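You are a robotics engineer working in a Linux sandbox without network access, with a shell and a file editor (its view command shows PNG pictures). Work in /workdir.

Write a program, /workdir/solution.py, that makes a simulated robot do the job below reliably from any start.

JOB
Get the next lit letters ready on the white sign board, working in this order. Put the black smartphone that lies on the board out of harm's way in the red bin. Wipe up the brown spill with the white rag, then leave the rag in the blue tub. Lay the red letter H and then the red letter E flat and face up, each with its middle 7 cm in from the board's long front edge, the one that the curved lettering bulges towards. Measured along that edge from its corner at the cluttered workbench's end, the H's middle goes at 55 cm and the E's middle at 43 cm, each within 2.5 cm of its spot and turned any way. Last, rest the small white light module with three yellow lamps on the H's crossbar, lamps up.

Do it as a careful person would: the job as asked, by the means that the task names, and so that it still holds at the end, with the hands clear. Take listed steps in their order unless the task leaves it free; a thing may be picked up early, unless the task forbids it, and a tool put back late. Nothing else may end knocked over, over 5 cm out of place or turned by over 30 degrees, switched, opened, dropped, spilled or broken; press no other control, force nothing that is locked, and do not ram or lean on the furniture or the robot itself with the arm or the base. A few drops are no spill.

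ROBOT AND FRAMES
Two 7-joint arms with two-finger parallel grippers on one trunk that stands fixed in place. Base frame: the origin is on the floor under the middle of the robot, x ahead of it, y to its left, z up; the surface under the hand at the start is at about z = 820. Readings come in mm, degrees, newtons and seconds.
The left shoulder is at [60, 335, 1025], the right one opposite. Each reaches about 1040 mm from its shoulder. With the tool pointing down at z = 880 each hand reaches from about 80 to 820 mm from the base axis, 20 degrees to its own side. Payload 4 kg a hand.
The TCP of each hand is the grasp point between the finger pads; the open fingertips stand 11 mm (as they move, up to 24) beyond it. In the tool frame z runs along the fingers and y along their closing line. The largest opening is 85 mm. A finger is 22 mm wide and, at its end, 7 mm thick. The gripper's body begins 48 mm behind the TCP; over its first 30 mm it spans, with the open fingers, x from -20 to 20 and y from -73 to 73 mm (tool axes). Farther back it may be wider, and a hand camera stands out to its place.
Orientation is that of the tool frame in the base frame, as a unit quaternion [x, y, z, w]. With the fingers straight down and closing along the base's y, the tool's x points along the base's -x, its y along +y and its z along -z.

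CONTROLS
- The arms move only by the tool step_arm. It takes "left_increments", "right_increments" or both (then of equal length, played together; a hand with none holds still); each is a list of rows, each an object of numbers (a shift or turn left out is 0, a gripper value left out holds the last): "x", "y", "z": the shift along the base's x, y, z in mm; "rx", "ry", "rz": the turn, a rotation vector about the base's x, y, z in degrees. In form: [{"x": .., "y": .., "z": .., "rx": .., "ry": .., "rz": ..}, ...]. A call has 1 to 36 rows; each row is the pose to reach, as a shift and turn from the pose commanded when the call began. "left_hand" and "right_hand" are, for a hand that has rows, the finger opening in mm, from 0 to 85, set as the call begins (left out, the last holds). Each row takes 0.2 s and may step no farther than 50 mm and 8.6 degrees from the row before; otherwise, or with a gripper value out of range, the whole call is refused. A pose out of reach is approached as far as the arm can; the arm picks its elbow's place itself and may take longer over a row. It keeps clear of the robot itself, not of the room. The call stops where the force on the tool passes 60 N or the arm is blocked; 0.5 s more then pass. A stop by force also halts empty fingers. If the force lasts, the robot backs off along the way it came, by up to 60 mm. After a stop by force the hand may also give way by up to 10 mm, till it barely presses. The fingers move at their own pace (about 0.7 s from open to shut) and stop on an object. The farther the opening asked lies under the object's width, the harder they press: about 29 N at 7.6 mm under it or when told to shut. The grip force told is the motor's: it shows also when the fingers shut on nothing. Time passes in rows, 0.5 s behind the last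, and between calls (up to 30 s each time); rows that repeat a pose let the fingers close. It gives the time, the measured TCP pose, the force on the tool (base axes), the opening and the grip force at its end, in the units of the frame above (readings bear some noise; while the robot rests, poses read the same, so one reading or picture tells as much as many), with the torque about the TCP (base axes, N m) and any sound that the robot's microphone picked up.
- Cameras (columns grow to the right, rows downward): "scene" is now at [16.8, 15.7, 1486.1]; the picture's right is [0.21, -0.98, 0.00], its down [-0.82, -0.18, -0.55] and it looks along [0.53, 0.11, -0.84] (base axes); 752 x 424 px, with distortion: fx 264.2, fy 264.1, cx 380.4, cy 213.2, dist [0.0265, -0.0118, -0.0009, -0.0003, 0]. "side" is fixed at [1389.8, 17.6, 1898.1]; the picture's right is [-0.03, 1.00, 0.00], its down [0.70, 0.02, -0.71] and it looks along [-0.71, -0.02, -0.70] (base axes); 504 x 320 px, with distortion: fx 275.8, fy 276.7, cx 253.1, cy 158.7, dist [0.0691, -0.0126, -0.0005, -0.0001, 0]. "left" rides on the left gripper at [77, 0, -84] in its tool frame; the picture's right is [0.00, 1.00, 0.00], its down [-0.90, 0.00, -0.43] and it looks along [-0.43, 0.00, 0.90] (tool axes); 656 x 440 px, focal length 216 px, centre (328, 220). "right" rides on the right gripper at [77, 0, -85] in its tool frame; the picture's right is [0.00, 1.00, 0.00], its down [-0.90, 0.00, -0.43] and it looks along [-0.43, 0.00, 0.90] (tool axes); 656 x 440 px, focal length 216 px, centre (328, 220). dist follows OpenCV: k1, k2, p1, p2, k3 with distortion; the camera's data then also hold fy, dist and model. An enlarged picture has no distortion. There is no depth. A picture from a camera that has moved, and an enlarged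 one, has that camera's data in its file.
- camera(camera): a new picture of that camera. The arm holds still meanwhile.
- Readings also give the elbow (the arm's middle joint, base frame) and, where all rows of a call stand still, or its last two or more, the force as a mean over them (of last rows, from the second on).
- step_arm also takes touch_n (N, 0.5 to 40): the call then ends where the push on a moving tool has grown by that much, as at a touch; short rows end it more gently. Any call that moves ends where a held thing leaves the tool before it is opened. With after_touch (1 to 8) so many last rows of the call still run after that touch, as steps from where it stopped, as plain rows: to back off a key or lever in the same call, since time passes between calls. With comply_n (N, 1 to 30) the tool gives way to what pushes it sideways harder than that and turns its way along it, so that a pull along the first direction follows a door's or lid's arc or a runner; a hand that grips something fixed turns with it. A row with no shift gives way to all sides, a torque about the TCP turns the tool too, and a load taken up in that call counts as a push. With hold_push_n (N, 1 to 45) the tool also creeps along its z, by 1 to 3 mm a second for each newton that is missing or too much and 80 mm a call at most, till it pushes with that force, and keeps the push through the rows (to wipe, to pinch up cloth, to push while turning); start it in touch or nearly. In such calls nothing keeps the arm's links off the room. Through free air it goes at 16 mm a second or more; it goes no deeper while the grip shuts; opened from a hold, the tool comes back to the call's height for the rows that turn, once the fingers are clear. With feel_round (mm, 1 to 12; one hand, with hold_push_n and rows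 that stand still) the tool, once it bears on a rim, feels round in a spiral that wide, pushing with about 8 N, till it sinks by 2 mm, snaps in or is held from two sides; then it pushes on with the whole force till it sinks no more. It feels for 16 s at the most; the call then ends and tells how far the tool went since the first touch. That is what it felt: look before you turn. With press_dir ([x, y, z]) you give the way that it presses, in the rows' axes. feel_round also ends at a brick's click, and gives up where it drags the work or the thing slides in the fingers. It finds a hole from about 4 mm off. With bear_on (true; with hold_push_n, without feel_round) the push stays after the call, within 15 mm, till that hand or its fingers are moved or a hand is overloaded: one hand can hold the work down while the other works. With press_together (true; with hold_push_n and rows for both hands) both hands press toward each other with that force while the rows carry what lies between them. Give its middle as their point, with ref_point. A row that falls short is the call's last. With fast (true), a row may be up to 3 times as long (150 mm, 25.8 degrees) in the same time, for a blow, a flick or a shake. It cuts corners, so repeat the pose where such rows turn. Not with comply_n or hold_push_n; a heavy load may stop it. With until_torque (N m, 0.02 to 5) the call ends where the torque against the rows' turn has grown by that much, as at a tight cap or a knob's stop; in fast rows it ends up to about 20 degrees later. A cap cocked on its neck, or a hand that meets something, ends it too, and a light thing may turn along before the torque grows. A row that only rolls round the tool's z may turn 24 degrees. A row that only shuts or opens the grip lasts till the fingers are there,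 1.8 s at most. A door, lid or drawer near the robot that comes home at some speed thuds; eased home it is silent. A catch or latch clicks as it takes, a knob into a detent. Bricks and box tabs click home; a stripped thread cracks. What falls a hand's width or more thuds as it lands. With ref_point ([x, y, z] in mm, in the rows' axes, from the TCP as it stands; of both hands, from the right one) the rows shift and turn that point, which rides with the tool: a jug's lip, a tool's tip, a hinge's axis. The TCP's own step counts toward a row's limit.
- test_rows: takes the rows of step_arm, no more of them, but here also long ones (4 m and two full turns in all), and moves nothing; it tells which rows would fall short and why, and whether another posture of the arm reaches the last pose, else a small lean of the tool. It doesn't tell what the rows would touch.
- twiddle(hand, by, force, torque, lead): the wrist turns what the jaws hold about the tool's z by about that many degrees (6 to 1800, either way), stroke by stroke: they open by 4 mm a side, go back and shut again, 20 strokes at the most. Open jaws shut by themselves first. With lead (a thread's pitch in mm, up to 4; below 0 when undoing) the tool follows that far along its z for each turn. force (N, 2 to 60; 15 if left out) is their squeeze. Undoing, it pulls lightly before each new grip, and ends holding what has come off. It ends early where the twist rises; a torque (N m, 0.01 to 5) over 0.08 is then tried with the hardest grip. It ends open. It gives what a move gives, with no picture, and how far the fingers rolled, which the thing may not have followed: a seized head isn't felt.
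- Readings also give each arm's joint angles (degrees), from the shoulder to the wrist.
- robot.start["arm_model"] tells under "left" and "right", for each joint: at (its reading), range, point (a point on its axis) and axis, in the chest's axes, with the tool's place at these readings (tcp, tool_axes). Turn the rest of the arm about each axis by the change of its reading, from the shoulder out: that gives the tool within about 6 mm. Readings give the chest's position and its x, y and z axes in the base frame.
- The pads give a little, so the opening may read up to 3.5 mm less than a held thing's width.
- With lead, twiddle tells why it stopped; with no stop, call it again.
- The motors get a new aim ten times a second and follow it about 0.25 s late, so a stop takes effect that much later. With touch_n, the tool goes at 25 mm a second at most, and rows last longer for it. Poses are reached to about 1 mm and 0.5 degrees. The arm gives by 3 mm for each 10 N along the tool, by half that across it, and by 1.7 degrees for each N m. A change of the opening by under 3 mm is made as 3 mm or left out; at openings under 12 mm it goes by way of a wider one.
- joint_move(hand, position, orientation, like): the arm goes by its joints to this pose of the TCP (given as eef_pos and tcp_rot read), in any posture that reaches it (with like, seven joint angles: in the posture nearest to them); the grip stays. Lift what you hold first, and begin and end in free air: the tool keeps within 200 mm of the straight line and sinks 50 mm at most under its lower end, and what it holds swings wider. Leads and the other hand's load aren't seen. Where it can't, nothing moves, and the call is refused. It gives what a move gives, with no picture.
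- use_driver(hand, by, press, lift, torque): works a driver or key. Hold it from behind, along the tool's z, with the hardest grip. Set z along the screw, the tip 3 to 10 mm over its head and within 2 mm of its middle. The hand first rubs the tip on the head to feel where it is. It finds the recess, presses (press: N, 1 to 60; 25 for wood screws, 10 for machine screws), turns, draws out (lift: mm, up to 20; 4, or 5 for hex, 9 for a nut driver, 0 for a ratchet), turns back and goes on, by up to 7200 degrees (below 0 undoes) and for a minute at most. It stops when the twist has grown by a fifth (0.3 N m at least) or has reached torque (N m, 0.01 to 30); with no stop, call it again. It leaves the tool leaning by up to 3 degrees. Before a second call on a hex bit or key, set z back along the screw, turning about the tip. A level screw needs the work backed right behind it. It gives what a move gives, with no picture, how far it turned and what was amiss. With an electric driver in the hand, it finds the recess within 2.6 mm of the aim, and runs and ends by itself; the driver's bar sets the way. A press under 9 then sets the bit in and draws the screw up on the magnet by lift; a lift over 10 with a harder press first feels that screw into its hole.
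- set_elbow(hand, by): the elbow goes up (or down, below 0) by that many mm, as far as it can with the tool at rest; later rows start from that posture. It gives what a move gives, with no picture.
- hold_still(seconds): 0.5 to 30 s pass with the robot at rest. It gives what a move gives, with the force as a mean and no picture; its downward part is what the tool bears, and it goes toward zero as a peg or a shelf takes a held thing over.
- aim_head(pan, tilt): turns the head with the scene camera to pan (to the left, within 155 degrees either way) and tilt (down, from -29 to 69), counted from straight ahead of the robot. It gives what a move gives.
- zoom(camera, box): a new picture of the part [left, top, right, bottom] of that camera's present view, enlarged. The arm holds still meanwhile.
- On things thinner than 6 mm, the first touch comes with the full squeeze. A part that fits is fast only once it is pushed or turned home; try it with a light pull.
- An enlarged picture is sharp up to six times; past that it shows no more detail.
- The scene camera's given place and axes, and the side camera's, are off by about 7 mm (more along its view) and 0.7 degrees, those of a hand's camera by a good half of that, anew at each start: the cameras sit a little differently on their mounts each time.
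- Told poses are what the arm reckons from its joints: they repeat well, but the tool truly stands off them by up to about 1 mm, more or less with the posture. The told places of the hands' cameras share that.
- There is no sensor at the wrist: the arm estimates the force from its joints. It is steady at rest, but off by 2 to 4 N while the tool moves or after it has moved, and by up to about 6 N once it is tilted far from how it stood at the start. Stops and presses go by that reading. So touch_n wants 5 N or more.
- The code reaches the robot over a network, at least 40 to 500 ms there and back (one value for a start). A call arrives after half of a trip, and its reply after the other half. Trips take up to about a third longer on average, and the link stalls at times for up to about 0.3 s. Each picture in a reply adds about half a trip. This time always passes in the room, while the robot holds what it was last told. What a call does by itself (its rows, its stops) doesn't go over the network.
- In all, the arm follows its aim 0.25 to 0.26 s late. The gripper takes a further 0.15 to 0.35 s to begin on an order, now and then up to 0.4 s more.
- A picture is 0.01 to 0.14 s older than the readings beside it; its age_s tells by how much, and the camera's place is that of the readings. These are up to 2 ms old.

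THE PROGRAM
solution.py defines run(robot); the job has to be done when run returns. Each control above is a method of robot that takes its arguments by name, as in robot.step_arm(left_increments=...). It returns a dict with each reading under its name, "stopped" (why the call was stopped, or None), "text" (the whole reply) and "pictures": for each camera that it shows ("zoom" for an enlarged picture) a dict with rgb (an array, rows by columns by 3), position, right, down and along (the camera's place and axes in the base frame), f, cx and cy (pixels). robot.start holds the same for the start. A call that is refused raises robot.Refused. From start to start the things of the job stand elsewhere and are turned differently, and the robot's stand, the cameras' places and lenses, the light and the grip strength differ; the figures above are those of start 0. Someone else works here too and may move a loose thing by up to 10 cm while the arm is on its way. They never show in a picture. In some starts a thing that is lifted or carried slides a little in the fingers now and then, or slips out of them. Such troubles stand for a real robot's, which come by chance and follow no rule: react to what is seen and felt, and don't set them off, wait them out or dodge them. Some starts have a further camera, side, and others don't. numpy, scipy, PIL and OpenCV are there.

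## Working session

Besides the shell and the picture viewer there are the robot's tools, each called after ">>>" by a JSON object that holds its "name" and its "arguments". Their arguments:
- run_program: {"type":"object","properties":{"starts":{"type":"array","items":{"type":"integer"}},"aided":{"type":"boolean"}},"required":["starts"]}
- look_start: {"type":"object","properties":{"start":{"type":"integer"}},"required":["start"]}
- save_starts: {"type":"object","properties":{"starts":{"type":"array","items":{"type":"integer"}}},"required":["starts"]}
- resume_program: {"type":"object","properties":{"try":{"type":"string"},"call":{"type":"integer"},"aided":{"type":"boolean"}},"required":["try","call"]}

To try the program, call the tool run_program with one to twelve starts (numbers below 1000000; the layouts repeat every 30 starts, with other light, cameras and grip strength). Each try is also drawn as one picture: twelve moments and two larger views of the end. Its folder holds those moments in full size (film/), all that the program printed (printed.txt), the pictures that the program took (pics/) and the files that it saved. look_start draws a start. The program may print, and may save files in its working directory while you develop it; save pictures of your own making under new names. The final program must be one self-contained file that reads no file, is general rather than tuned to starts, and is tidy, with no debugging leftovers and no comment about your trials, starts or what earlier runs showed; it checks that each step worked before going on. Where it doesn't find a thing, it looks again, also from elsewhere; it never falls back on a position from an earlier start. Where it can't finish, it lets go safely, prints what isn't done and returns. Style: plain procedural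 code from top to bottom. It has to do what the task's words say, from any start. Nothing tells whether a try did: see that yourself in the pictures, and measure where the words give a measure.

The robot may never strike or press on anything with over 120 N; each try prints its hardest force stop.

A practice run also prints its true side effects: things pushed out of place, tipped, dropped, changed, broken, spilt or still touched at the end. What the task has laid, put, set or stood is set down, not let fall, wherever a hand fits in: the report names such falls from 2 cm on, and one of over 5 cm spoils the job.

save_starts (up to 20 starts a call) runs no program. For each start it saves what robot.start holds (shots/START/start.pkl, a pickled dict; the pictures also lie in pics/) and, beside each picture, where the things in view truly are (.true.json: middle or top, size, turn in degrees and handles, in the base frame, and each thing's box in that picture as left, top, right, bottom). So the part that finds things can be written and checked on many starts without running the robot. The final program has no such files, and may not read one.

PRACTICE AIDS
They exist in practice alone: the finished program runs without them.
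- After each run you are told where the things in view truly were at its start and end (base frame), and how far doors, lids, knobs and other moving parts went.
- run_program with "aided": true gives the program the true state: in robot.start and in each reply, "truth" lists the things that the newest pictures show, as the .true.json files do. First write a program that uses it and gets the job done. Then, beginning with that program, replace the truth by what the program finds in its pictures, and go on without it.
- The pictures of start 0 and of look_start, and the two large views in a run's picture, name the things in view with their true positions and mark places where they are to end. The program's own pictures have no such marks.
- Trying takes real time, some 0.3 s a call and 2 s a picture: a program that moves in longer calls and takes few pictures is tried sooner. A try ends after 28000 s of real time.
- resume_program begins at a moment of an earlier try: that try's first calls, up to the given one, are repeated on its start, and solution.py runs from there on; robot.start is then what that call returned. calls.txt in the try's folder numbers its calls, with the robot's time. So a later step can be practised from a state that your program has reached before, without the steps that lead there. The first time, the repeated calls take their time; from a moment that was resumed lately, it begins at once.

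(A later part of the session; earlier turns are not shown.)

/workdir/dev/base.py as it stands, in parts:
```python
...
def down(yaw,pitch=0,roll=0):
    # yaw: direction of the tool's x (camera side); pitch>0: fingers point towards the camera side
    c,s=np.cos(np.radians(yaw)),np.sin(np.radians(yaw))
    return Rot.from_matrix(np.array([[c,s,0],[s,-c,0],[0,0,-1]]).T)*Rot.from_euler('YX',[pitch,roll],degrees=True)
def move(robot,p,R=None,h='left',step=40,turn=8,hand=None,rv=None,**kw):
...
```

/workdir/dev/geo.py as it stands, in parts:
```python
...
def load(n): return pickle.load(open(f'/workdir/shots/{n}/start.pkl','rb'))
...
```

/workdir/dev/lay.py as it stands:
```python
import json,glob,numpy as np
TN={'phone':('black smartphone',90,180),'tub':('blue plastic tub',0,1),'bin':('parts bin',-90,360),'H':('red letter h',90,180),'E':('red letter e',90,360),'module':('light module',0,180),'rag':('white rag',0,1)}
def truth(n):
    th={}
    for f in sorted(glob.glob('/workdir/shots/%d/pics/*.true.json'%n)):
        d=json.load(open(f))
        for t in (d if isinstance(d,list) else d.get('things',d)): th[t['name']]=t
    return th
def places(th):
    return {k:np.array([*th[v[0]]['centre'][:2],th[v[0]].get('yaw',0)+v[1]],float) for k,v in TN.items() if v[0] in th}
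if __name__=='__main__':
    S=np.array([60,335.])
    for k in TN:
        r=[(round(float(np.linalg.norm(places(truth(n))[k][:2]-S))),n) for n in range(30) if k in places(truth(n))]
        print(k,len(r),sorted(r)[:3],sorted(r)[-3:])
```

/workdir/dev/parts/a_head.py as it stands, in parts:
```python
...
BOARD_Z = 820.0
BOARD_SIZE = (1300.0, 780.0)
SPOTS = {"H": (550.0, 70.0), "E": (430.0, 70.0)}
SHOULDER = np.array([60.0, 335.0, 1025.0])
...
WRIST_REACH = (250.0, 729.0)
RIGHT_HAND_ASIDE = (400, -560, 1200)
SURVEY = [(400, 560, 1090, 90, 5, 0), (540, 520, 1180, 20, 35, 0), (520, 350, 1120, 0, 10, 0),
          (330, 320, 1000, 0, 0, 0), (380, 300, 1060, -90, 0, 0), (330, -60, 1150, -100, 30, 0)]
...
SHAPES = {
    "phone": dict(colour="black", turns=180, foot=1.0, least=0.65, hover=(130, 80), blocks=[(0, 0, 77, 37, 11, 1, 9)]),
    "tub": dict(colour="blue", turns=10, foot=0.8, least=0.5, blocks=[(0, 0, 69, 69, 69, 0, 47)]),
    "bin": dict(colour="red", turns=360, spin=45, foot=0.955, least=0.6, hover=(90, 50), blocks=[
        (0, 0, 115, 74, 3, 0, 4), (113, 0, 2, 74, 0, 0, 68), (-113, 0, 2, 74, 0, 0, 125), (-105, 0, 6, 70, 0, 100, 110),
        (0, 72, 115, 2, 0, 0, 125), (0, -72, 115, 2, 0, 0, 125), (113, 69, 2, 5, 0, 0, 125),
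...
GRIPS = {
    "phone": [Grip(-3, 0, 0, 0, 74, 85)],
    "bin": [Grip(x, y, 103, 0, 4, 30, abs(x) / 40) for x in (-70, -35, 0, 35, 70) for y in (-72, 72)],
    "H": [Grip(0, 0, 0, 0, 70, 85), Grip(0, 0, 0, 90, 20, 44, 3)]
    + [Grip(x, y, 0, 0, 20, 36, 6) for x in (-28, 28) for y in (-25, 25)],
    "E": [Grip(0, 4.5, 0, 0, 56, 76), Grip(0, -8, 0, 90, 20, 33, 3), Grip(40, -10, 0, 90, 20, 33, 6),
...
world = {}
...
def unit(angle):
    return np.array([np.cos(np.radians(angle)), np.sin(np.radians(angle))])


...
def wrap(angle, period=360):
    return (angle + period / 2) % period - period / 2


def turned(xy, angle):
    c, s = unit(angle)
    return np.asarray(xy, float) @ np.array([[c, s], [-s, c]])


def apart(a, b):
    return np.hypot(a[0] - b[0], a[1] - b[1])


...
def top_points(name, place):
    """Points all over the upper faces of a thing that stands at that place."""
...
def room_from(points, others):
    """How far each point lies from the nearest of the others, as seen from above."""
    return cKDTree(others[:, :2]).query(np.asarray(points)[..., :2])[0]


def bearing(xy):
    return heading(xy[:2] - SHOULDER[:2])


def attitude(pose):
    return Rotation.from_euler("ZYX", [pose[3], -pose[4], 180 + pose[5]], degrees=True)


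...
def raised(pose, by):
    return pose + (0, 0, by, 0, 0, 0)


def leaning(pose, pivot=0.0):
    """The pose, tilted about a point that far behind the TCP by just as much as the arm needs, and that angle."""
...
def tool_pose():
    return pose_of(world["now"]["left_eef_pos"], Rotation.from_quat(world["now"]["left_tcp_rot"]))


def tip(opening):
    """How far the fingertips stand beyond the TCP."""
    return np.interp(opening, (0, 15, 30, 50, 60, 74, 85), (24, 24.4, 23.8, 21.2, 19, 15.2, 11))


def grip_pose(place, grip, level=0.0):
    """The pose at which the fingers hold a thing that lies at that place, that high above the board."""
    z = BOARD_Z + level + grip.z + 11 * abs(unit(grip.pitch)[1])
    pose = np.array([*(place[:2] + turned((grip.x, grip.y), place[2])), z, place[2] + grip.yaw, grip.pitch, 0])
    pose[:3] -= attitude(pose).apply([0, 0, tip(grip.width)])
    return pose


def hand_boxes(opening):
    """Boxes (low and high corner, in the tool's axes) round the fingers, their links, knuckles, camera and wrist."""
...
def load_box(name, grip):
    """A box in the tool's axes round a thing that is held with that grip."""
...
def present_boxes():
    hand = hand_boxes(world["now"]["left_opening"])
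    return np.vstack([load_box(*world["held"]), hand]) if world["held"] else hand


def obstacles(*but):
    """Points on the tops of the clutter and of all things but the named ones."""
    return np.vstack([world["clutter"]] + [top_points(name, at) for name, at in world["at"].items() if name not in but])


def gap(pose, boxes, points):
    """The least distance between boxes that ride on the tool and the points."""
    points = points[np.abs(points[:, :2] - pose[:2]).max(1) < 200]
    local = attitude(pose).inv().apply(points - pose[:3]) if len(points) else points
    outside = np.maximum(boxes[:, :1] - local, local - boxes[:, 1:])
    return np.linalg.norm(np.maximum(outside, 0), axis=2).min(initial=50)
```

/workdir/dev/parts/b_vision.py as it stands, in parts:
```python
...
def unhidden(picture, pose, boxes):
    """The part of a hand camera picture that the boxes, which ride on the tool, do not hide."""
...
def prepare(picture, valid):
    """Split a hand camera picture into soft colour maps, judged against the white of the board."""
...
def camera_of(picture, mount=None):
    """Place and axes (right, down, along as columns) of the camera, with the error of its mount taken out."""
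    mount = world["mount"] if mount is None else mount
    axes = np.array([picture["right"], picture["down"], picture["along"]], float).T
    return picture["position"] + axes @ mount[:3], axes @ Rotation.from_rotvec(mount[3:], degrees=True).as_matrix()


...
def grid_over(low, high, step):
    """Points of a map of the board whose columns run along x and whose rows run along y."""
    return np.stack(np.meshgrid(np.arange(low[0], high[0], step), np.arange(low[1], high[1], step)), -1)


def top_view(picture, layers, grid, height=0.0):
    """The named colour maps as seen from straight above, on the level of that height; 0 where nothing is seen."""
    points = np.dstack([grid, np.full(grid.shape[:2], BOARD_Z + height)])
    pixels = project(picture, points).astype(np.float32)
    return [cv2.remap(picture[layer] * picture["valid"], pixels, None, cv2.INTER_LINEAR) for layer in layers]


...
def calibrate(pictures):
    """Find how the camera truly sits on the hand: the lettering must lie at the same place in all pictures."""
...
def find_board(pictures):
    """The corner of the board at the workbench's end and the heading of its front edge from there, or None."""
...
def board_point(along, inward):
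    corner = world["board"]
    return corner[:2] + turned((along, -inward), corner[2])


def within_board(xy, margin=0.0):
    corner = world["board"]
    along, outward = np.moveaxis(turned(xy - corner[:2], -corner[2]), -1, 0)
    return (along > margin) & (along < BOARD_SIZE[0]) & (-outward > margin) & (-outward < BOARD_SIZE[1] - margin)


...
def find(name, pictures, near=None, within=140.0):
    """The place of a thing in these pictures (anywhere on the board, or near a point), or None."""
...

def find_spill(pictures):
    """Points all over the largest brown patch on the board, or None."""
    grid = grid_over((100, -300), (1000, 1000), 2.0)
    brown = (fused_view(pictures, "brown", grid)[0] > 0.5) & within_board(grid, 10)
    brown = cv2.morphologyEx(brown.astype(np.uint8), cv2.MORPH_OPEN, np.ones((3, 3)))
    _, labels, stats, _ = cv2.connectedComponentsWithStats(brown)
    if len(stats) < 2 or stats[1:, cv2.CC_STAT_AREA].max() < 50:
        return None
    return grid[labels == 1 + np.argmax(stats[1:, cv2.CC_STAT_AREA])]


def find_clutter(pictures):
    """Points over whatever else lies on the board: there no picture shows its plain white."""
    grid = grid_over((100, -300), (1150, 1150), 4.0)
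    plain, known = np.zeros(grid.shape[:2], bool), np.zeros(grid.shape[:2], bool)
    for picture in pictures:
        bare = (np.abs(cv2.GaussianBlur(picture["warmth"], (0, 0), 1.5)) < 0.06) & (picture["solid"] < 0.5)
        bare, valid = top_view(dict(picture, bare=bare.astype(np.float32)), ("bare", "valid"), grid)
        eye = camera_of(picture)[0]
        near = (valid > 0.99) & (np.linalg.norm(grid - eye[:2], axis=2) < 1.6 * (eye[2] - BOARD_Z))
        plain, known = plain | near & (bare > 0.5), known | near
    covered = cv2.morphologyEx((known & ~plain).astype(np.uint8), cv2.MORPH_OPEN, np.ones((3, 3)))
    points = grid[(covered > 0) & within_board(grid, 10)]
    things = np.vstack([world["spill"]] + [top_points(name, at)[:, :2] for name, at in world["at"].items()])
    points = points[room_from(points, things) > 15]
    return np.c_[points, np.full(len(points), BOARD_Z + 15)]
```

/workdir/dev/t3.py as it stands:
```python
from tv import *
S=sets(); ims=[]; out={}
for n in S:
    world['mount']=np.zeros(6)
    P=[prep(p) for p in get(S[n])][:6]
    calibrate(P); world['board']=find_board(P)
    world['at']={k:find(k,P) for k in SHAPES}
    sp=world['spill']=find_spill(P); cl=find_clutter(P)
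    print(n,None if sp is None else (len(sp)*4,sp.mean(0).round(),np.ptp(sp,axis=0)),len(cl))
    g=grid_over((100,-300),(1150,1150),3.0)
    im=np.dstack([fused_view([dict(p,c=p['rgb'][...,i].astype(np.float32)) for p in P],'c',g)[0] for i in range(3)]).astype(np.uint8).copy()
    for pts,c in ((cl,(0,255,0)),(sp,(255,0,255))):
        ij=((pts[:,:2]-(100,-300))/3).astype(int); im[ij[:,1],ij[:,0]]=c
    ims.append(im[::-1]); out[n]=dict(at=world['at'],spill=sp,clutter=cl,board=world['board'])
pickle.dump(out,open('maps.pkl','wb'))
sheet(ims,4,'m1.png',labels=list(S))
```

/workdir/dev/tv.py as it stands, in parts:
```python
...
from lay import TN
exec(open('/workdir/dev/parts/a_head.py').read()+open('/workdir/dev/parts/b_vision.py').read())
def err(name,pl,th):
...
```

View /workdir/dev/m1.png

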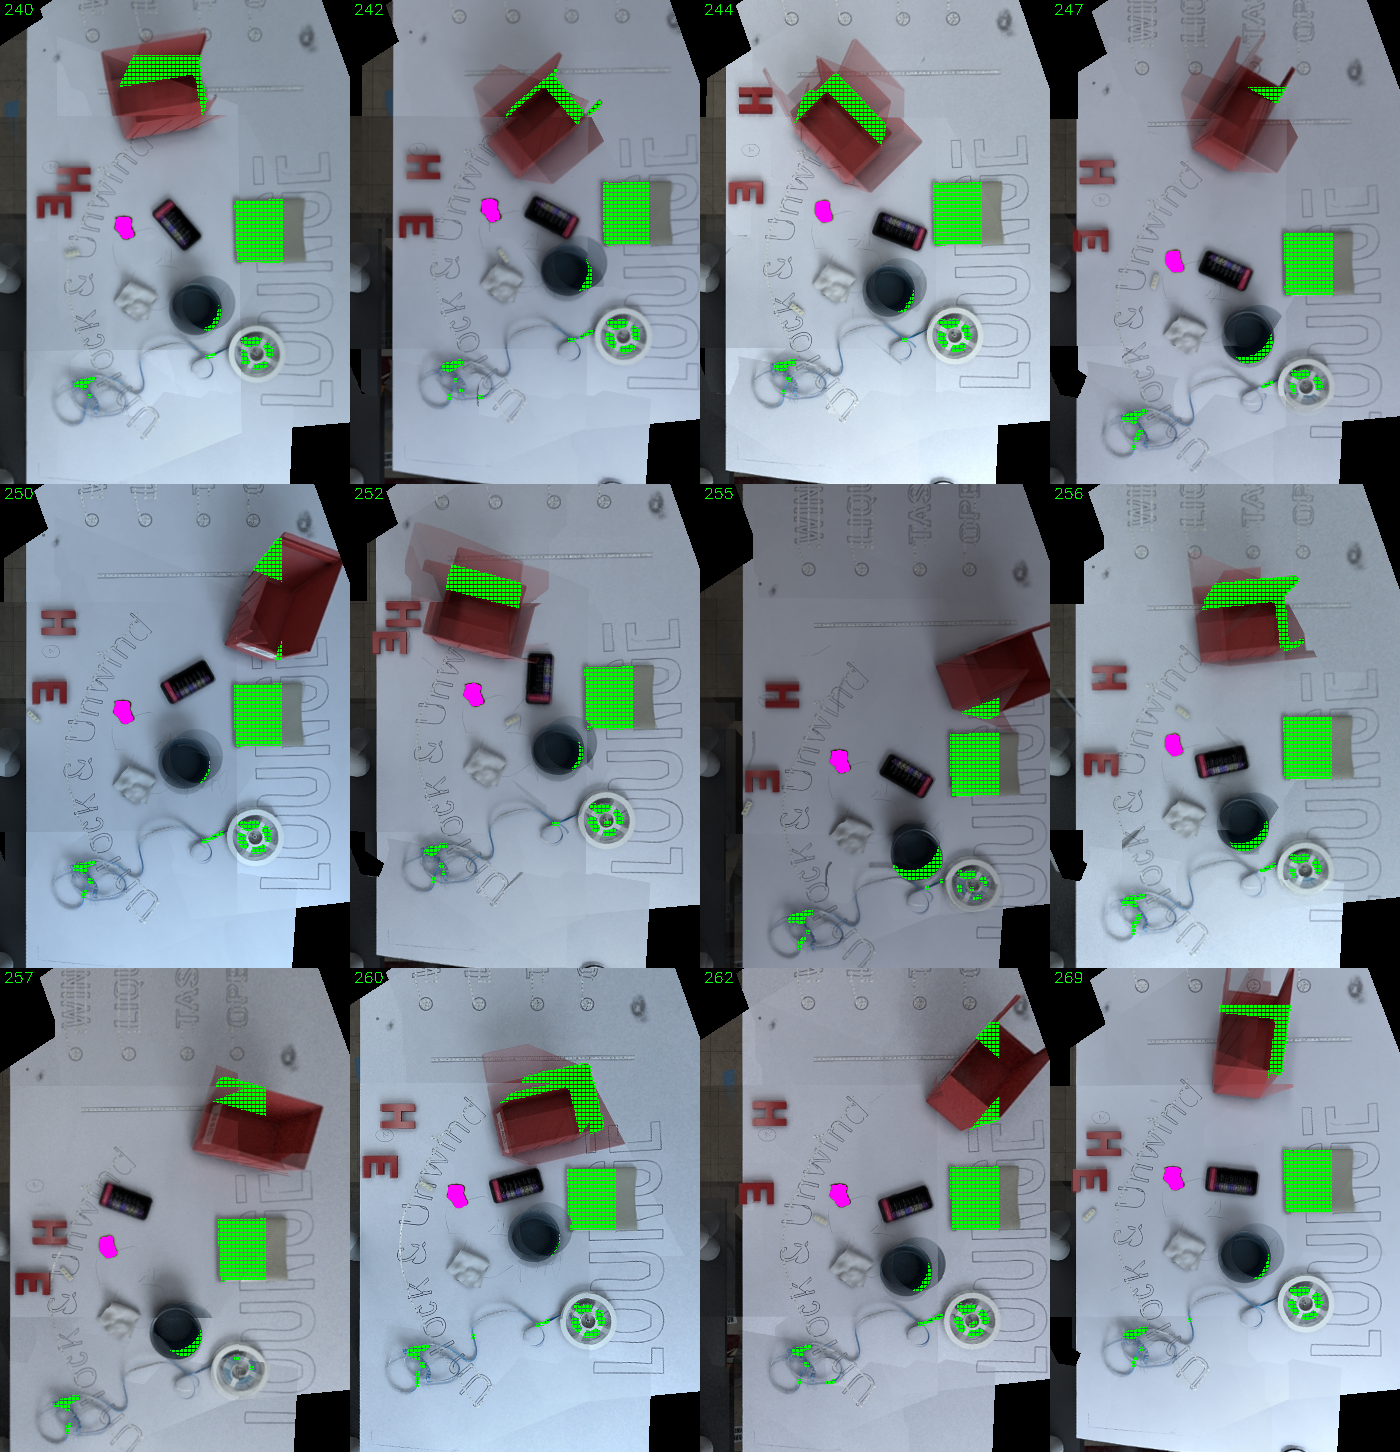

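```bash
cd /workdir/dev; python3 - <<'EOF'
s=open('parts/b_vision.py').read()
s=s.replace('''        bare, valid = top_view(dict(picture, bare=bare.astype(np.float32)), ("bare", "valid"), grid)
        eye = camera_of(picture)[0]
        near = (valid > 0.99) & (np.linalg.norm(grid - eye[:2], axis=2) < 1.6 * (eye[2] - BOARD_Z))
''','''        bare, red, valid = top_view(dict(picture, bare=bare.astype(np.float32)), ("bare", "red", "valid"), grid)
        eye = camera_of(picture)[0]
        near = (valid > 0.99) & (red < 0.2) & (np.linalg.norm(grid - eye[:2], axis=2) < 1.6 * (eye[2] - BOARD_Z))
''')
s=s.replace('''def find_spill(''','''def header_ahead(picture, place):
    """Whether the phone's top end, which has the coloured header on its screen, lies ahead along its x axis."""
    band = grid_over((54, -25), (68, 25), 2.0)
    ends = [top_view(picture, ("red", "valid"), turned(band, place[2] + turn) + place[:2], 9) for turn in (0, 180)]
    ahead, behind = [red.sum() / valid.sum() if valid.mean() > 0.3 else 0.3 for red, valid in ends]
    return ahead >= behind


def find_spill(''')
open('parts/b_vision.py','w').write(s)
s=open('parts/a_head.py').read()
s=s.replace('BOARD_SIZE = (1300.0, 780.0)','BOARD_SIZE = (1400.0, 950.0)')
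open('parts/a_head.py','w').write(s)
EOF
cat > parts/c_arm.py <<'EOF'


# ---------------------------------------------------------------- moving the arm

def check_hold():
    """Notice that the thing in the hand is gone."""
    if world["held"] and world["now"]["left_opening"] < world["held"][1].width - 5.5:
        name, world["held"] = world["held"][0], None
        raise RuntimeError(f"the {name} is no longer in the fingers")


def send(robot, poses, **options):
    """Play tool poses as rows, in as few calls as the limits allow; gives whether a touch ended them."""
    while poses:
        base, rows = tool_pose(), []
        for pose in poses[:36]:
            turn = (attitude(pose) * attitude(base).inv()).as_rotvec(degrees=True)
            if np.linalg.norm(turn) > 165:
                break
            rows.append(dict(zip(("x", "y", "z", "rx", "ry", "rz"), map(float, [*(pose[:3] - base[:3]), *turn]))))
        poses = poses[len(rows):]
        now = world["now"] = robot.step_arm(left_increments=rows, **options)
        if "left the tool" in (now["stopped"] or ""):
            world["now"] = robot.hold_still(seconds=1)
        check_hold()
        if "as much as was asked" in (now["stopped"] or ""):
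            return True
        if now["stopped"] or "out of reach" in now["text"]:
            raise RuntimeError(f"the arm fell short ({now['stopped'] or 'out of reach'})")
    return False


def way_between(start, end, step):
    """Poses on the way round the shoulder, close enough for rows; the wrist takes the turn that does not wind it up."""
    ends = np.array([[apart(pose, SHOULDER), bearing(pose), pose[2], wrap(pose[3] - bearing(pose)), *pose[4:]]
                     for pose in (start, end)])
    change = ends[1] - ends[0]
    length = np.linalg.norm([change[0], np.radians(change[1]) * ends[:, 0].max(), change[2]])
    count = int(max(length / step, np.linalg.norm([change[1] + change[3], *change[4:]]) / 7.5)) + 1
    while True:
        poses = [leaning(np.array([*(SHOULDER[:2] + radius * unit(angle)), z, angle + twist, pitch, roll]))[0]
                 for radius, angle, z, twist, pitch, roll in np.linspace(*ends, count + 1)[1:]]
        turns = [(attitude(a) * attitude(b).inv()).magnitude() for a, b in zip([start] + poses, poses)]
        if np.degrees(max(turns)) < 8 or count > 100:
            return poses
        count += 1 + count // 4


def travel(robot, *goals, step=35.0, **options):
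    """Go through these poses; gives whether a touch ended the move."""
    poses = [tool_pose()]
    for goal in goals:
        poses += way_between(poses[-1], leaning(goal)[0], step)
    return send(robot, poses[1:], **options)


def go(robot, goal, **options):
    """Go to a pose: up as far as the hand and its load need to pass over everything, across, and down."""
    here, goal = tool_pose(), leaning(goal)[0]
    boxes, points = present_boxes(), obstacles(*(world["held"] or ())[:1])
    if "left_hand" in options:
        boxes = np.vstack([boxes, hand_boxes(options["left_hand"])])
    if world["held"]:
        boxes[0, 0, 2] = -130
    lowest = max(here[2], goal[2])
    for height in np.arange(lowest, max(lowest, 1060) + 1, 8):
        ends = [leaning(raised(pose, height - pose[2]))[0] for pose in (here, goal)]
        if all(gap(pose, boxes, points) > CLEARANCE for pose in way_between(*ends, 20)):
            break
    travel(robot, *[pose for pose in ends if min(abs(pose[2] - end[2]) for end in (here, goal) if apart(pose, end) < 1) > 2],
           goal, **options)


def set_fingers(robot, opening):
    world["now"] = robot.step_arm(left_increments=[{}], left_hand=float(opening))


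def feel_down(robot, *goals, **options):
    """Go down slowly through these poses till the hand or its load touches something."""
    if not travel(robot, *goals, step=4.5, touch_n=7, **options):
        raise RuntimeError("the hand touched nothing on its way down")


def park_right_hand(robot):
    shift = np.array(RIGHT_HAND_ASIDE, float) - world["now"]["right_eef_pos"]
    shares = np.linspace(0, 1, int(np.linalg.norm(shift) / 45) + 2)[1:]
    world["now"] = robot.step_arm(right_increments=[dict(zip("xyz", map(float, shift * share))) for share in shares])


# ---------------------------------------------------------------- looking

def take_picture(robot):
    picture = robot.camera(camera="left")["pictures"]["left"]
    return prepare(picture, unhidden(picture, tool_pose(), present_boxes()[:-2]))


def view_of(xy, height, turn=0.0):
    """A pose from which the camera, that high above the board, sees the point in the free part of its picture."""
    for pitch in range(0, 45, 5):
        pose = np.array([xy[0], xy[1], BOARD_Z, bearing(xy) + turn, pitch, 0.0])
        pose[:3] -= attitude(pose).apply([55, 0, height / unit(pitch)[0] - 84])
        if leaning(pose)[1] == 0:
            return pose
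    return np.array([*(xy[:2] - 30 * unit(bearing(xy) + turn)), BOARD_Z + height - 84, bearing(xy) + turn, 0, 0])


def survey(robot):
    """Pictures of the whole board."""
    pictures = []
    for view in SURVEY:
        go(robot, np.array(view, float))
        pictures.append(take_picture(robot))
    return pictures


def note(name, pictures, within=150.0):
    """Find a thing near its last known place (anywhere, if it has none) and note where it is; gives whether it is seen."""
    place = find(name, pictures, world["at"].get(name), within)
    if place is not None:
        if name == "phone" and not header_ahead(min(pictures, key=lambda p: apart(p["position"], place)), place):
            place[2] += 180
        world["at"][name] = place
    return place is not None


def locate(robot, name, height=230.0):
    """Look for a thing: where it was last, then from higher up and from other sides, then all over the board."""
    for rise, turn in ((0, 0), (80, 60), (80, -60)):
        go(robot, view_of(world["at"][name], height + rise, turn))
        if note(name, [take_picture(robot)], 150 + rise):
            return
    if not note(name, survey(robot), 900):
        raise RuntimeError(f"the {name} is nowhere to be seen")


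def look_round(robot):
    """Find the board, the things of the job, the spill and the clutter."""
    first = np.array(SURVEY[0], float)
    elbow_up = [-bearing(first), 10, 0, 85, 0, 85, bearing(first) - first[3]]
    world["now"] = robot.joint_move(hand="left", position=first[:3].tolist(),
                                    orientation=attitude(first).as_quat().tolist(), like=[float(q) for q in elbow_up])
    pictures = survey(robot)
    calibrate(pictures)
    world["board"] = find_board(pictures)
    for name in SHAPES:
        note(name, pictures)
    world["spill"] = find_spill(pictures)
    world["clutter"] = find_clutter(pictures)
EOF
cat > parts/d_plan.py <<'EOF'


# ---------------------------------------------------------------- planning

def twist_cost(pose):
    """The wrist likes to keep the camera on the far side of the hand."""
    twist = abs(wrap(pose[3] - bearing(pose)))
    return twist / 100 + max(twist - 100, 0) / 8 if twist < 140 else np.inf


def crowding_cost(room):
    return 2 * max(7 - room, 0) if room > 1.5 else np.inf


def best_grip(name, places, pitch_wanted=0.0):
    """The surest grip that the arm can reach, with room for the hand, at each of these places; or None."""
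    points = obstacles(name)
    pitches = range(-45, 46, 5) if name == "bin" else range(-16, 17, 2)
    options = []
    for grip in GRIPS[name]:
        for flip in (0, 180):
            for pitch in sorted(pitches, key=lambda pitch: abs(pitch - pitch_wanted)):
                option = grip._replace(yaw=grip.yaw + flip, pitch=pitch)
                poses = [grip_pose(place, option) for place in places]
                if all(leaning(raised(pose, rise))[1] == 0 for pose in poses for rise in (-6, 12)):
                    room = min(min(gap(pose, hand_boxes(grip.opening), points),
                                   gap(raised(pose, SHAPES[name]["hover"][-1]), hand_boxes(85), points)) for pose in poses)
                    cost = grip.drawback + 0.4 * abs(pitch - pitch_wanted) + twist_cost(poses[0]) + crowding_cost(room)
                    options.append((cost + 3 * world["failed"].count((name, grip[:4])), option))
                    break
    cost, grip = min(options, default=(np.inf, None))
    return grip if cost < np.inf else None


def best_resting_place(xy, yaws, level):
    """The place at that point, with one of these yaws, at which the held thing is best set down."""
    name, grip = world["held"]
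    boxes = np.vstack([load_box(name, grip), hand_boxes(grip.opening)])
    points = obstacles(name, *["H"] * (level > 0))
    options = []
    for yaw in yaws:
        place = np.array([xy[0], xy[1], yaw])
        pose, lean = leaning(grip_pose(place, grip, level), -tip(grip.width))
        options.append((lean + twist_cost(pose) + 2 * max(12 - gap(pose, boxes, points), 0), yaw))
    return np.array([xy[0], xy[1], min(options)[1]])


def way_into_bin(place, grip):
    """Poses from above a bin at that place down to its floor, with room for the phone and the camera; or None."""
    walls = top_points("bin", place)
    walls = walls[walls[:, 2] > BOARD_Z + 20]
    boxes = np.vstack([load_box("phone", grip), hand_boxes(grip.width)[-2:]])
    boxes[0, 0, 2] = -130
    options = []
    for turn in (0, 180):
        for shift in range(-32, 33, 8):
            inside = np.array([*(place[:2] + shift * unit(place[2])), place[2] + turn - grip.yaw])
            way, leans = zip(*[leaning(grip_pose(inside, grip, level), 55) for level in (155, 120, 85, 45, 4)])
            if max(leans) <= 17 and leans[-1] <= 10:
                room = min(gap(pose, boxes, walls) for pose in way[1:])
                cost = leans[0] / 2 + leans[-1] + twist_cost(way[-1]) + max(20 - room, 0) / 2
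                options.append((cost if room > 8 else np.inf, len(options), way))
    cost, _, way = min(options, default=(np.inf, 0, None))
    return way if cost < np.inf else None


def nearer_bin_place():
    """A place to which the bin can be slid over free board, and where the hand can reach down into it; or None."""
    home = world["at"]["bin"]
    others = np.vstack([obstacles("bin")[:, :2], world["spill"]])
    footprint = top_points("bin", home)[:, :2]
    least = min(room_from(others, footprint).min() - 1, 15)
    for distance in range(30, 300, 15):
        for angle in sorted(range(-75, 76, 15), key=abs):
            shift = -distance * unit(bearing(home) + angle)
            place = home + (*shift, 0)
            swept = np.vstack([footprint[::3] + share * shift for share in np.linspace(0, 1, 2 + distance // 100)])
            farther = place + (*(15 * unit(bearing(place))), 0)
            if room_from(others, swept).min() > least and way_into_bin(farther, GRIPS["phone"][0]):
                return place
    return None


def free_spot(name):
    """The nearest point in easy reach at which a thing is out of the way of the others, the spill and the spots."""
    points = grid_over((100, -100), (700, 900), 15.0).reshape(-1, 2)
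    spots = np.array([board_point(*spot) for spot in SPOTS.values()])
    size = np.abs(top_points(name, np.zeros(3))[:, :2]).max()
    room = np.min([room_from(points, obstacles(name)) - 35, room_from(points, world["spill"]) - 100,
                   room_from(points, spots) - 90], axis=0) - size
    radius = np.linalg.norm(points - SHOULDER[:2], axis=1)
    cost = np.linalg.norm(points - world["at"][name][:2], axis=1) + 20 * np.maximum(-room, 0)
    return points[np.argmin(np.where(within_board(points, size + 20) & (radius > 230) & (radius < 620), cost, np.inf))]
EOF
cat > parts/e_job.py <<'EOF'


# ---------------------------------------------------------------- picking up and setting down

def come_over(robot, name, plan):
    """Come down over a thing, looking at it on the way, till it stays where it was last seen; gives the grip."""
    for _ in range(8):
        place, grip = world["at"][name], plan()
        if grip is None:
            raise RuntimeError(f"there is no way to take hold of the {name}")
        for height in SHAPES[name]["hover"]:
            go(robot, raised(grip_pose(place, grip), height), left_hand=85.0)
            if not note(name, [take_picture(robot)]):
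                locate(robot, name)
                break
            seen, period = world["at"][name], SHAPES[name]["turns"]
            turn = wrap(seen[2] - place[2], period)
            if apart(seen, place) > (12 if name == "rag" else 5) or abs(turn) > 5 or name == "phone" and abs(wrap(seen[2] - place[2])) > 90:
                break
            place = world["at"][name] = np.array([seen[0], seen[1], place[2] + turn])
        else:
            return grip
    raise RuntimeError(f"the {name} does not come to rest")


def pick_up(robot, name, pitch_wanted=0.0):
    grip = come_over(robot, name, lambda: best_grip(name, [world["at"][name]], pitch_wanted))
    pose = grip_pose(world["at"][name], grip)
    world["failed"].append((name, grip._replace(yaw=grip.yaw % 180)[:4]))
    growth = (tip(grip.width) - tip(grip.opening)) * unit(grip.pitch)[0]
    travel(robot, raised(pose, 32), left_hand=float(grip.opening))
    feel_down(robot, raised(pose, 15), raised(pose, -growth - 6))
    level = tool_pose()[2] + growth - pose[2]
    print(name, grip, "level", round(level, 1))  #DEV
    if name == "rag":
        send(robot, [tool_pose()] * 10, left_hand=0.0, hold_push_n=5)
    elif level > 4 + world["level"].get(name, 0):
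        raise RuntimeError(f"a finger came down on something beside the {name}")
    else:
        travel(robot, raised(pose, level + 0.4))
        set_fingers(robot, 0)
    if abs(world["now"]["left_opening"] - grip.width + 1) > 4.5 and name != "rag":
        raise RuntimeError(f"the fingers missed the {name}")
    world["held"] = (name, grip)
    world["failed"].pop()
    travel(robot, raised(tool_pose(), 70 if name == "rag" else CLEARANCE + 5), step=10 if name == "rag" else 4)


def release(robot, opening):
    world["held"] = None
    set_fingers(robot, opening)


def set_down(robot, place, level=0.0):
    """Carry the held thing to that place, lower it till it rests there and let it go."""
    name, grip = world["held"]
    pose = leaning(grip_pose(place, grip, level), -tip(grip.width))[0]
    go(robot, raised(pose, CLEARANCE + 8))
    feel_down(robot, raised(pose, -8 - level))
    print(name, "set down", round(tool_pose()[2] - pose[2], 1), np.round(pose))  #DEV
    release(robot, min(grip.opening, grip.width + 14))
    world["at"][name] = place
    travel(robot, raised(tool_pose(), 40), step=8)


def let_go(robot):
    """Free the hand after a step has gone wrong: what it holds goes back to where it was taken from."""
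    if world["held"] and world["held"][0] != "bin":
        travel(robot, raised(tool_pose(), 30), step=10)
        set_down(robot, world["at"][world["held"][0]])
    release(robot, min(world["now"]["left_opening"] + 12, 85))
    travel(robot, raised(tool_pose(), max(BOARD_Z + 170 - tool_pose()[2], 0)), step=15)


def move_aside(robot, name):
    pick_up(robot, name)
    set_down(robot, best_resting_place(free_spot(name), range(0, 360, 15), 0))
    locate(robot, name)


# ---------------------------------------------------------------- the steps

def slide_bin(robot, goal):
    """Pinch a side wall of the bin and slide it over the board to that place."""
    locate(robot, "bin", 380)
    grip = best_grip("bin", [world["at"]["bin"], goal])
    if grip is None:
        raise RuntimeError("there is no way to take hold of the bin")
    pose = grip_pose(world["at"]["bin"], grip)
    print("bin", grip, np.round(pose), np.round(goal))  #DEV
    go(robot, raised(pose, 50), left_hand=float(grip.opening))
    if travel(robot, pose, step=4.5, touch_n=7):
        raise RuntimeError("a finger came down on the rim of the bin")
    set_fingers(robot, 0)
    travel(robot, grip_pose(goal, grip), step=6)
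    set_fingers(robot, grip.opening)
    world["at"]["bin"] = goal
    travel(robot, raised(tool_pose(), 50), step=10)
    locate(robot, "bin", 380)


def stow_phone(robot):
    locate(robot, "bin", 380)
    if way_into_bin(world["at"]["bin"], GRIPS["phone"][0]) is None:
        world.setdefault("bin home", world["at"]["bin"])
        goal = nearer_bin_place()
        if goal is None:
            raise RuntimeError("the bin is out of reach")
        slide_bin(robot, goal)
    pick_up(robot, "phone")
    for _ in range(4):
        place = world["at"]["bin"]
        way = way_into_bin(place, world["held"][1])
        if way is None:
            raise RuntimeError("the bin is out of reach")
        go(robot, way[0])
        if note("bin", [take_picture(robot)]) and apart(world["at"]["bin"], place) < 8:
            break
        break  #DEV
    feel_down(robot, *way[1:], raised(way[-1], -10))
    print("in bin", np.round(tool_pose() - way[-1], 1), np.round(way[-1]))  #DEV
    if tool_pose()[2] > way[-1][2] + 28:
        travel(robot, way[0], step=10)
        raise RuntimeError("the phone caught on the bin")
    release(robot, 79)
    world["at"]["phone"] = np.array([*way[-1][:2], way[-1][3]])
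    travel(robot, *[pose for pose in way[::-1] if pose[2] > tool_pose()[2] + 10], step=8)
    go(robot, view_of(place, 300, wrap(place[2] - bearing(place), 180)), left_hand=85.0)
    take_picture(robot)
    return True


def return_bin(robot):
    home = world.get("bin home")
    if home is not None:
        slide_bin(robot, home)
    return home is None or apart(world["at"]["bin"], home) < 25 and abs(wrap(world["at"]["bin"][2] - home[2])) < 15


def clear_way(robot):
    """Move the small things aside that lie within the rag's sweep or on a letter's spot."""
    for name in ("module", "H", "E"):
        points = top_points(name, world["at"][name])
        spots = np.array([board_point(*spot) for letter, spot in SPOTS.items() if letter != name])
        if room_from(points, world["spill"]).min() < 65 or room_from(points, spots).min() < 75:
            move_aside(robot, name)
    return True


def wipe(robot, points, crosswise):
    """One pass of the held rag over these points, lane by lane."""
    axes = [np.linspace(low - 18, high + 18, int((high - low + 36) / 18) + 2) for low, high in zip(points.min(0), points.max(0))]
    lanes = np.stack(np.meshgrid(*axes), -1)
    lanes = lanes.swapaxes(0, 1).copy() if crosswise else lanes
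    lanes[1::2] = lanes[1::2, ::-1]
    stops, others, boxes = lanes.reshape(-1, 2), obstacles("rag"), hand_boxes(7)[2:]
    middle = stops.mean(0)
    yaw = min(bearing(middle) + np.arange(-120, 121, 20), key=lambda yaw: twist_cost([*middle, 0, yaw]) + max(
        25 - min(gap(np.array([*xy, BOARD_Z + 27, yaw, 0, 0]), boxes, others) for xy in stops[::2]), 0))
    poses = [pose for pose in (np.array([*xy, BOARD_Z + 29, yaw, 0, 0]) for xy in stops) if gap(pose, boxes, others) > 4]
    go(robot, raised(poses[0], 60))
    feel_down(robot, raised(poses[0], -10))
    travel(robot, *[raised(pose, tool_pose()[2] - pose[2]) for pose in poses], step=25, hold_push_n=5)
    travel(robot, raised(tool_pose(), 75), step=15)


def wipe_spill(robot):
    pick_up(robot, "rag")
    for count in range(2):
        wipe(robot, world["spill"], count % 2)
        middle = world["spill"].mean(0)
        go(robot, np.array([*(middle - 110 * unit(bearing(middle))), BOARD_Z + 120, bearing(middle), 0, 0]))
        take_picture(robot)
    return True


def stow_rag(robot):
    if not world["held"]:
        pick_up(robot, "rag")
    locate(robot, "tub", 260)
    tub = world["at"]["tub"]
    pose = np.array([tub[0], tub[1], BOARD_Z + 48, bearing(tub), 0, 0])
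    go(robot, raised(pose, 85))
    take_picture(robot)
    travel(robot, pose, step=4.5, touch_n=7)
    release(robot, 50)
    world["at"]["rag"] = tub
    travel(robot, raised(pose, 70), step=10)
    go(robot, view_of(tub, 230), left_hand=85.0)
    take_picture(robot)
    return True


def lay_letter(robot, name):
    spot = board_point(*SPOTS[name])
    if apart(world["at"][name], spot) > 12:
        pick_up(robot, name, leaning(np.array([*spot, BOARD_Z + 18, bearing(spot), 0, 0]))[0][4])
        set_down(robot, best_resting_place(spot, range(0, 360, 10), 0))
    locate(robot, name, 190)
    return apart(world["at"][name], spot) <= 12


def rest_module(robot):
    pick_up(robot, "module")
    letter = world["at"]["H"]
    set_down(robot, best_resting_place(letter, letter[2] + np.array([90, 270]), 10), 10)
    locate(robot, "module", 170)
    return True


STEPS = [("put the phone in the bin", stow_phone), ("slide the bin back", return_bin),
         ("clear the way", clear_way), ("wipe up the spill", wipe_spill), ("leave the rag in the tub", stow_rag),
         ("lay the H", lambda robot: lay_letter(robot, "H")), ("lay the E", lambda robot: lay_letter(robot, "E")),
         ("rest the module on the H", rest_module)]


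def attempt(robot, step):
    """Try a step till it is seen to be done, a few times at the most."""
    for _ in range(5):
        try:
            if step(robot):
                return True
        except (RuntimeError, robot.Refused) as trouble:
            print(f"Trouble: {trouble}.")
            let_go(robot)
    return False


def run(robot):
    world.clear()
    world.update(now=robot.start, mount=np.zeros(6), at={}, level={}, held=None, failed=[], clutter=np.zeros((0, 3)))
    park_right_hand(robot)
    look_round(robot)
    for index, (_, step) in enumerate(STEPS):
        if not attempt(robot, step):
            print("Not done:", "; ".join(words for words, _ in STEPS[index:]))
            return
    print("The job is done.")
EOF
sed -i 's/^RIGHT_HAND_ASIDE/CLEARANCE = 15.0\nRIGHT_HAND_ASIDE/' parts/a_head.py
cat > build.py <<'EOF'
import sys,glob
src=''.join(open(f).read() for f in sorted(glob.glob('/workdir/dev/parts/[a-e]_*.py')))
if len(sys.argv)>1 and sys.argv[1]=='dev':
    src+='\n'+open('/workdir/dev/tail.py').read()+'\n'+'\n'.join(sys.argv[2:])+'\n'
else:
    src=''.join(l for l in src.splitlines(True) if '#DEV' not in l)
open('/workdir/solution.py','w').write(src)
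print(len(src.splitlines()),'lines')
EOF
cat > tail.py <<'EOF'
# ---- development tail
import pickle, time, traceback
TN={'phone':('black smartphone',90,180),'tub':('blue plastic tub',0,1),'bin':('parts bin',-90,360),'H':('red letter h',90,180),'E':('red letter e',90,360),'module':('light module',0,180),'rag':('white rag',0,1)}
DEV=dict(shots=[],truth={},skip=(),step='',quiet=False)
_run,_note,_attempt=run,note,attempt
def take_picture(robot):
    r=robot.camera(camera="left"); picture=r["pictures"]["left"]
    for t in r.get("truth") or []: DEV['truth'][t['name']]=t
    DEV['shots'].append(dict(picture,pose=tool_pose(),opening=world["now"]["left_opening"],boxes=present_boxes(),truth=r.get("truth"),tag=DEV['step'],held=world['held'] and world['held'][0],mount=world['mount'].copy(),at=dict(world['at'])))
    return prepare(picture, unhidden(picture, tool_pose(), present_boxes()[:-2]))
def note(name,pictures,*a,**k):
    old=world['at'].get(name); ok=_note(name,pictures,*a,**k); e=''
    if ok and TN[name][0] in DEV['truth']:
        t=DEV['truth'][TN[name][0]]; pl=world['at'][name]; d=pl[:2]-t['centre'][:2]
        e='err %.1f %.1f %.1f'%(d[0],d[1],wrap(pl[2]-t.get('yaw',0)-TN[name][1],TN[name][2]))
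    print('  #%d'%(len(DEV['shots'])-1),name,np.round(world['at'][name]).astype(int) if ok else 'UNSEEN','moved %.0f'%apart(old,world['at'][name]) if ok and old is not None else '',[m for m in world['merits'] if not isinstance(m,list)],e)
    return ok
def attempt(robot,step):
    words=[w for w,s in STEPS if s is step]; words=words[0] if words else getattr(step,'__name__','?')
    if any(k in words for k in DEV['skip']): return True
    DEV['step']=words; print('==',words,'t=%.0f'%world['now']['clock'])
    return _attempt(robot,step)
def run(robot):
    DEV['shots'].clear(); DEV['truth'].clear(); DEV['step']='survey'
    try: _run(robot)
    except Exception: print(traceback.format_exc())
    pickle.dump(dict(shots=DEV['shots'],world={k:v for k,v in world.items() if k in('at','mount','board','spill','clutter')}),open('dev.pkl','wb'))
    print('end t=%.0f'%world['now']['clock'])
EOF
cat > tp.py <<'EOF'
import sys,time,pickle,glob
from lay import *
exec(''.join(open(f).read() for f in sorted(glob.glob('/workdir/dev/parts/[a-e]_*.py'))))
M=pickle.load(open('maps.pkl','rb')); M={n%30:v for n,v in M.items()}
for n in range(30):
    th=truth(n); c=np.array(th['sign board']['top'][:2])
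    pouch=grid_over(c+(221,60),c+(411,260),4.).reshape(-1,2)
    world.update(at=places(th),held=None,failed=[],level={},board=np.array([*(c+(-410,-610)),90]),clutter=np.c_[pouch,np.full(len(pouch),835)],spill=M[n]['spill'] if n in M else np.array([c+(-120,170)]))
    t=time.time(); out=[]
    for k in ('phone','rag','H','E','module'):
        spot=board_point(*SPOTS.get(k,(550,70))); pw=leaning(np.array([*spot, BOARD_Z + 18, bearing(spot), 0, 0]))[0][4] if k in 'HE' else 0
        g=best_grip(k,[world['at'][k]],pw); s='%s:NONE'%k
        if g:
            s='%s:w%d/p%d'%(k[0],g.width,g.pitch)
            if k in('H','E','module'):
                world['held']=(k,g); pl=best_resting_place(spot,range(0,360,10) if k in 'HE' else world['at']['H'][2]+np.array([90,270]),10*(k=='module')); world['at'][k]=pl
                s+='/l%.0f'%leaning(grip_pose(pl,g,10*(k=='module')),-tip(g.width))[1]
        out.append(s)
    world['at']=places(th); b=world['at']['bin']; w=way_into_bin(b,GRIPS['phone'][0])
    if w is None:
        p=nearer_bin_place()
        if p is None: out.append('BIN NONE')
        else:
            g=best_grip('bin',[b,p]); world['at']['bin']=p; w=way_into_bin(p,GRIPS['phone'][0])
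            out.append('drag %d %s phone %s'%(apart(p,b),g and (g.x,g.y,g.pitch),best_grip('phone',[world['at']['phone']]) is not None))
    if w: out.append('r%d lean %s %s'%(apart(b,SHOULDER),np.round(w[0][4:]),np.round(w[-1][4:])))
    print(n,' '.join(out),'%.1fs'%(time.time()-t))
EOF
python3 t3.py >/dev/null; python3 tp.py
```

```text
0 p:w74/p0 r:w7/p0 H:w20/p-2/l0 E:w56/p0/l0 m:w15/p0/l0 r703 lean [5. 3.] [-0.  0.] 0.1s
1 p:w74/p0 r:w7/p0 H:w70/p-2/l0 E:w56/p-8/l0 m:w15/p0/l0 r749 lean [15. -1.] [ 6. -0.] 0.1s
2 p:w74/p0 r:w7/p0 H:w70/p0/l0 E:w56/p0/l0 m:w15/p0/l0 r703 lean [ 6. -1.] [-0.  0.] 0.1s
3 p:w74/p0 r:w7/p0 H:w70/p-2/l0 E:w56/p-6/l0 m:w15/p0/l0 r689 lean [-0.  0.] [-0.  0.] 0.1s
4 p:w74/p0 r:w7/p0 H:w70/p-4/l0 E:w56/p0/l0 m:w15/p0/l2 r595 lean [-0.  0.] [-0.  0.] 0.1s
5 p:w74/p0 r:w7/p0 H:w20/p0/l0 E:w56/p-2/l0 m:w15/p-10/l0 r750 lean [11. -3.] [ 1. -0.] 0.1s
6 p:w74/p0 r:w7/p0 H:w70/p0/l0 E:w56/p-2/l0 m:w15/p0/l0 r629 lean [-0.  0.] [-0.  0.] 0.1s
7 p:w74/p0 r:w7/p0 H:w70/p0/l0 E:w56/p-6/l0 m:w15/p0/l0 r721 lean [ 9. -4.] [ 0. -0.] 0.1s
8 p:w74/p0 r:w7/p0 H:w70/p-2/l0 E:w56/p0/l0 m:w15/p0/l0 r744 lean [13. -8.] [ 5. -3.] 0.1s
9 p:w74/p0 r:w7/p0 H:w70/p-4/l0 E:w56/p-8/l0 m:w15/p0/l2 drag 59 (70, -72, 10) phone True r815 lean [11. -6.] [ 3. -2.] 0.5s
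10 p:w74/p0 r:w7/p0 H:w70/p-2/l0 E:w56/p0/l0 m:w44/p-8/l0 drag 225 (70, -72, 35) phone True r916 lean [ 7. -5.] [-0.  0.] 1.2s
11 p:w74/p0 r:w7/p0 H:w70/p-4/l0 E:w56/p-8/l0 m:w15/p0/l2 r711 lean [4. 1.] [-0.  0.] 0.1s
12 p:w74/p0 r:w7/p0 H:w20/p-4/l0 E:w56/p0/l0 m:w15/p0/l2 r566 lean [-0.  0.] [-0.  0.] 0.1s
13 p:w74/p0 r:w7/p0 H:w70/p-4/l0 E:w56/p0/l0 m:w15/p0/l2 r675 lean [-0.  0.] [-0.  0.] 0.1s
14 p:w74/p0 r:w7/p0 H:w70/p0/l0 E:w56/p0/l0 m:w15/p0/l0 r542 lean [-0.  0.] [-0.  0.] 0.1s
15 p:w74/p0 r:w7/p0 H:w70/p0/l0 E:w56/p0/l0 m:w15/p0/l0 drag 165 (-70, 72, 25) phone True r910 lean [15. -1.] [ 5. -1.] 1.3s
16 p:w74/p0 r:w7/p0 H:w70/p0/l0 E:w56/p-4/l0 m:w15/p0/l0 r697 lean [4. 2.] [-0.  0.] 0.1s
17 p:w74/p0 r:w7/p0 H:w70/p-6/l0 E:w56/p-8/l0 m:w15/p0/l0 drag 44 (70, 72, 5) phone True r802 lean [12. 10.] [4. 4.] 0.4s
18 p:w74/p0 r:w7/p0 H:w70/p0/l0 E:w56/p-4/l0 m:w15/p0/l0 drag 44 (-70, 72, 20) phone True r785 lean [  3. -14.] [ 1. -5.] 0.3s
19 p:w74/p0 r:w7/p0 H:w70/p0/l0 E:w56/p0/l0 m:w15/p0/l0 r752 lean [ 12. -12.] [ 5. -5.] 0.1s
20 p:w74/p0 r:w7/p0 H:w70/p-10/l0 E:w56/p0/l0 m:w15/p0/l7 r683 lean [-0.  0.] [-0.  0.] 0.1s
21 p:w74/p0 r:w7/p0 H:w70/p0/l0 E:w56/p-4/l0 m:w15/p0/l0 drag 90 (-70, 72, 10) phone True r826 lean [11. -7.] [ 3. -2.] 0.8s
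22 p:w74/p0 r:w7/p0 H:w70/p0/l0 E:w56/p0/l0 m:w15/p0/l0 drag 209 (-70, 72, 35) phone True r957 lean [14. -6.] [ 6. -2.] 1.7s
23 p:w74/p0 r:w7/p0 H:w70/p0/l0 E:w56/p0/l0 m:w15/p0/l0 drag 29 (70, -72, 5) phone True r779 lean [10. -4.] [ 1. -1.] 0.2s
24 p:w74/p0 r:w7/p0 H:w70/p-2/l0 E:w56/p-8/l0 m:w15/p0/l0 r587 lean [-0.  0.] [-0.  0.] 0.1s
25 p:w74/p0 r:w7/p0 H:w70/p-2/l0 E:w56/p0/l0 m:w15/p0/l0 drag 44 (-70, -72, 5) phone True r789 lean [13.  8.] [5. 3.] 0.3s
26 p:w74/p0 r:w7/p0 H:w70/p-2/l0 E:w56/p0/l0 m:w15/p0/l0 r698 lean [ 1. -5.] [-0. -0.] 0.1s
27 p:w74/p0 r:w7/p0 H:w70/p0/l0 E:w56/p-2/l0 m:w15/p0/l0 r739 lean [  3. -14.] [ 1. -4.] 0.1s
28 p:w74/p0 r:w7/p0 H:w70/p0/l0 E:w56/p0/l0 m:w15/p0/l0 r709 lean [2. 7.] [-0.  0.] 0.1s
29 p:w74/p0 r:w7/p0 H:w70/p-4/l0 E:w56/p0/l0 m:w15/p-10/l1 drag 75 (-70, 72, 10) phone True r816 lean [10. -9.] [ 4. -3.] 0.6s
```

```bash
cd /workdir/dev; python3 build.py dev "DEV['skip']=('wipe','rag')"
```

```text
1058 lines
```

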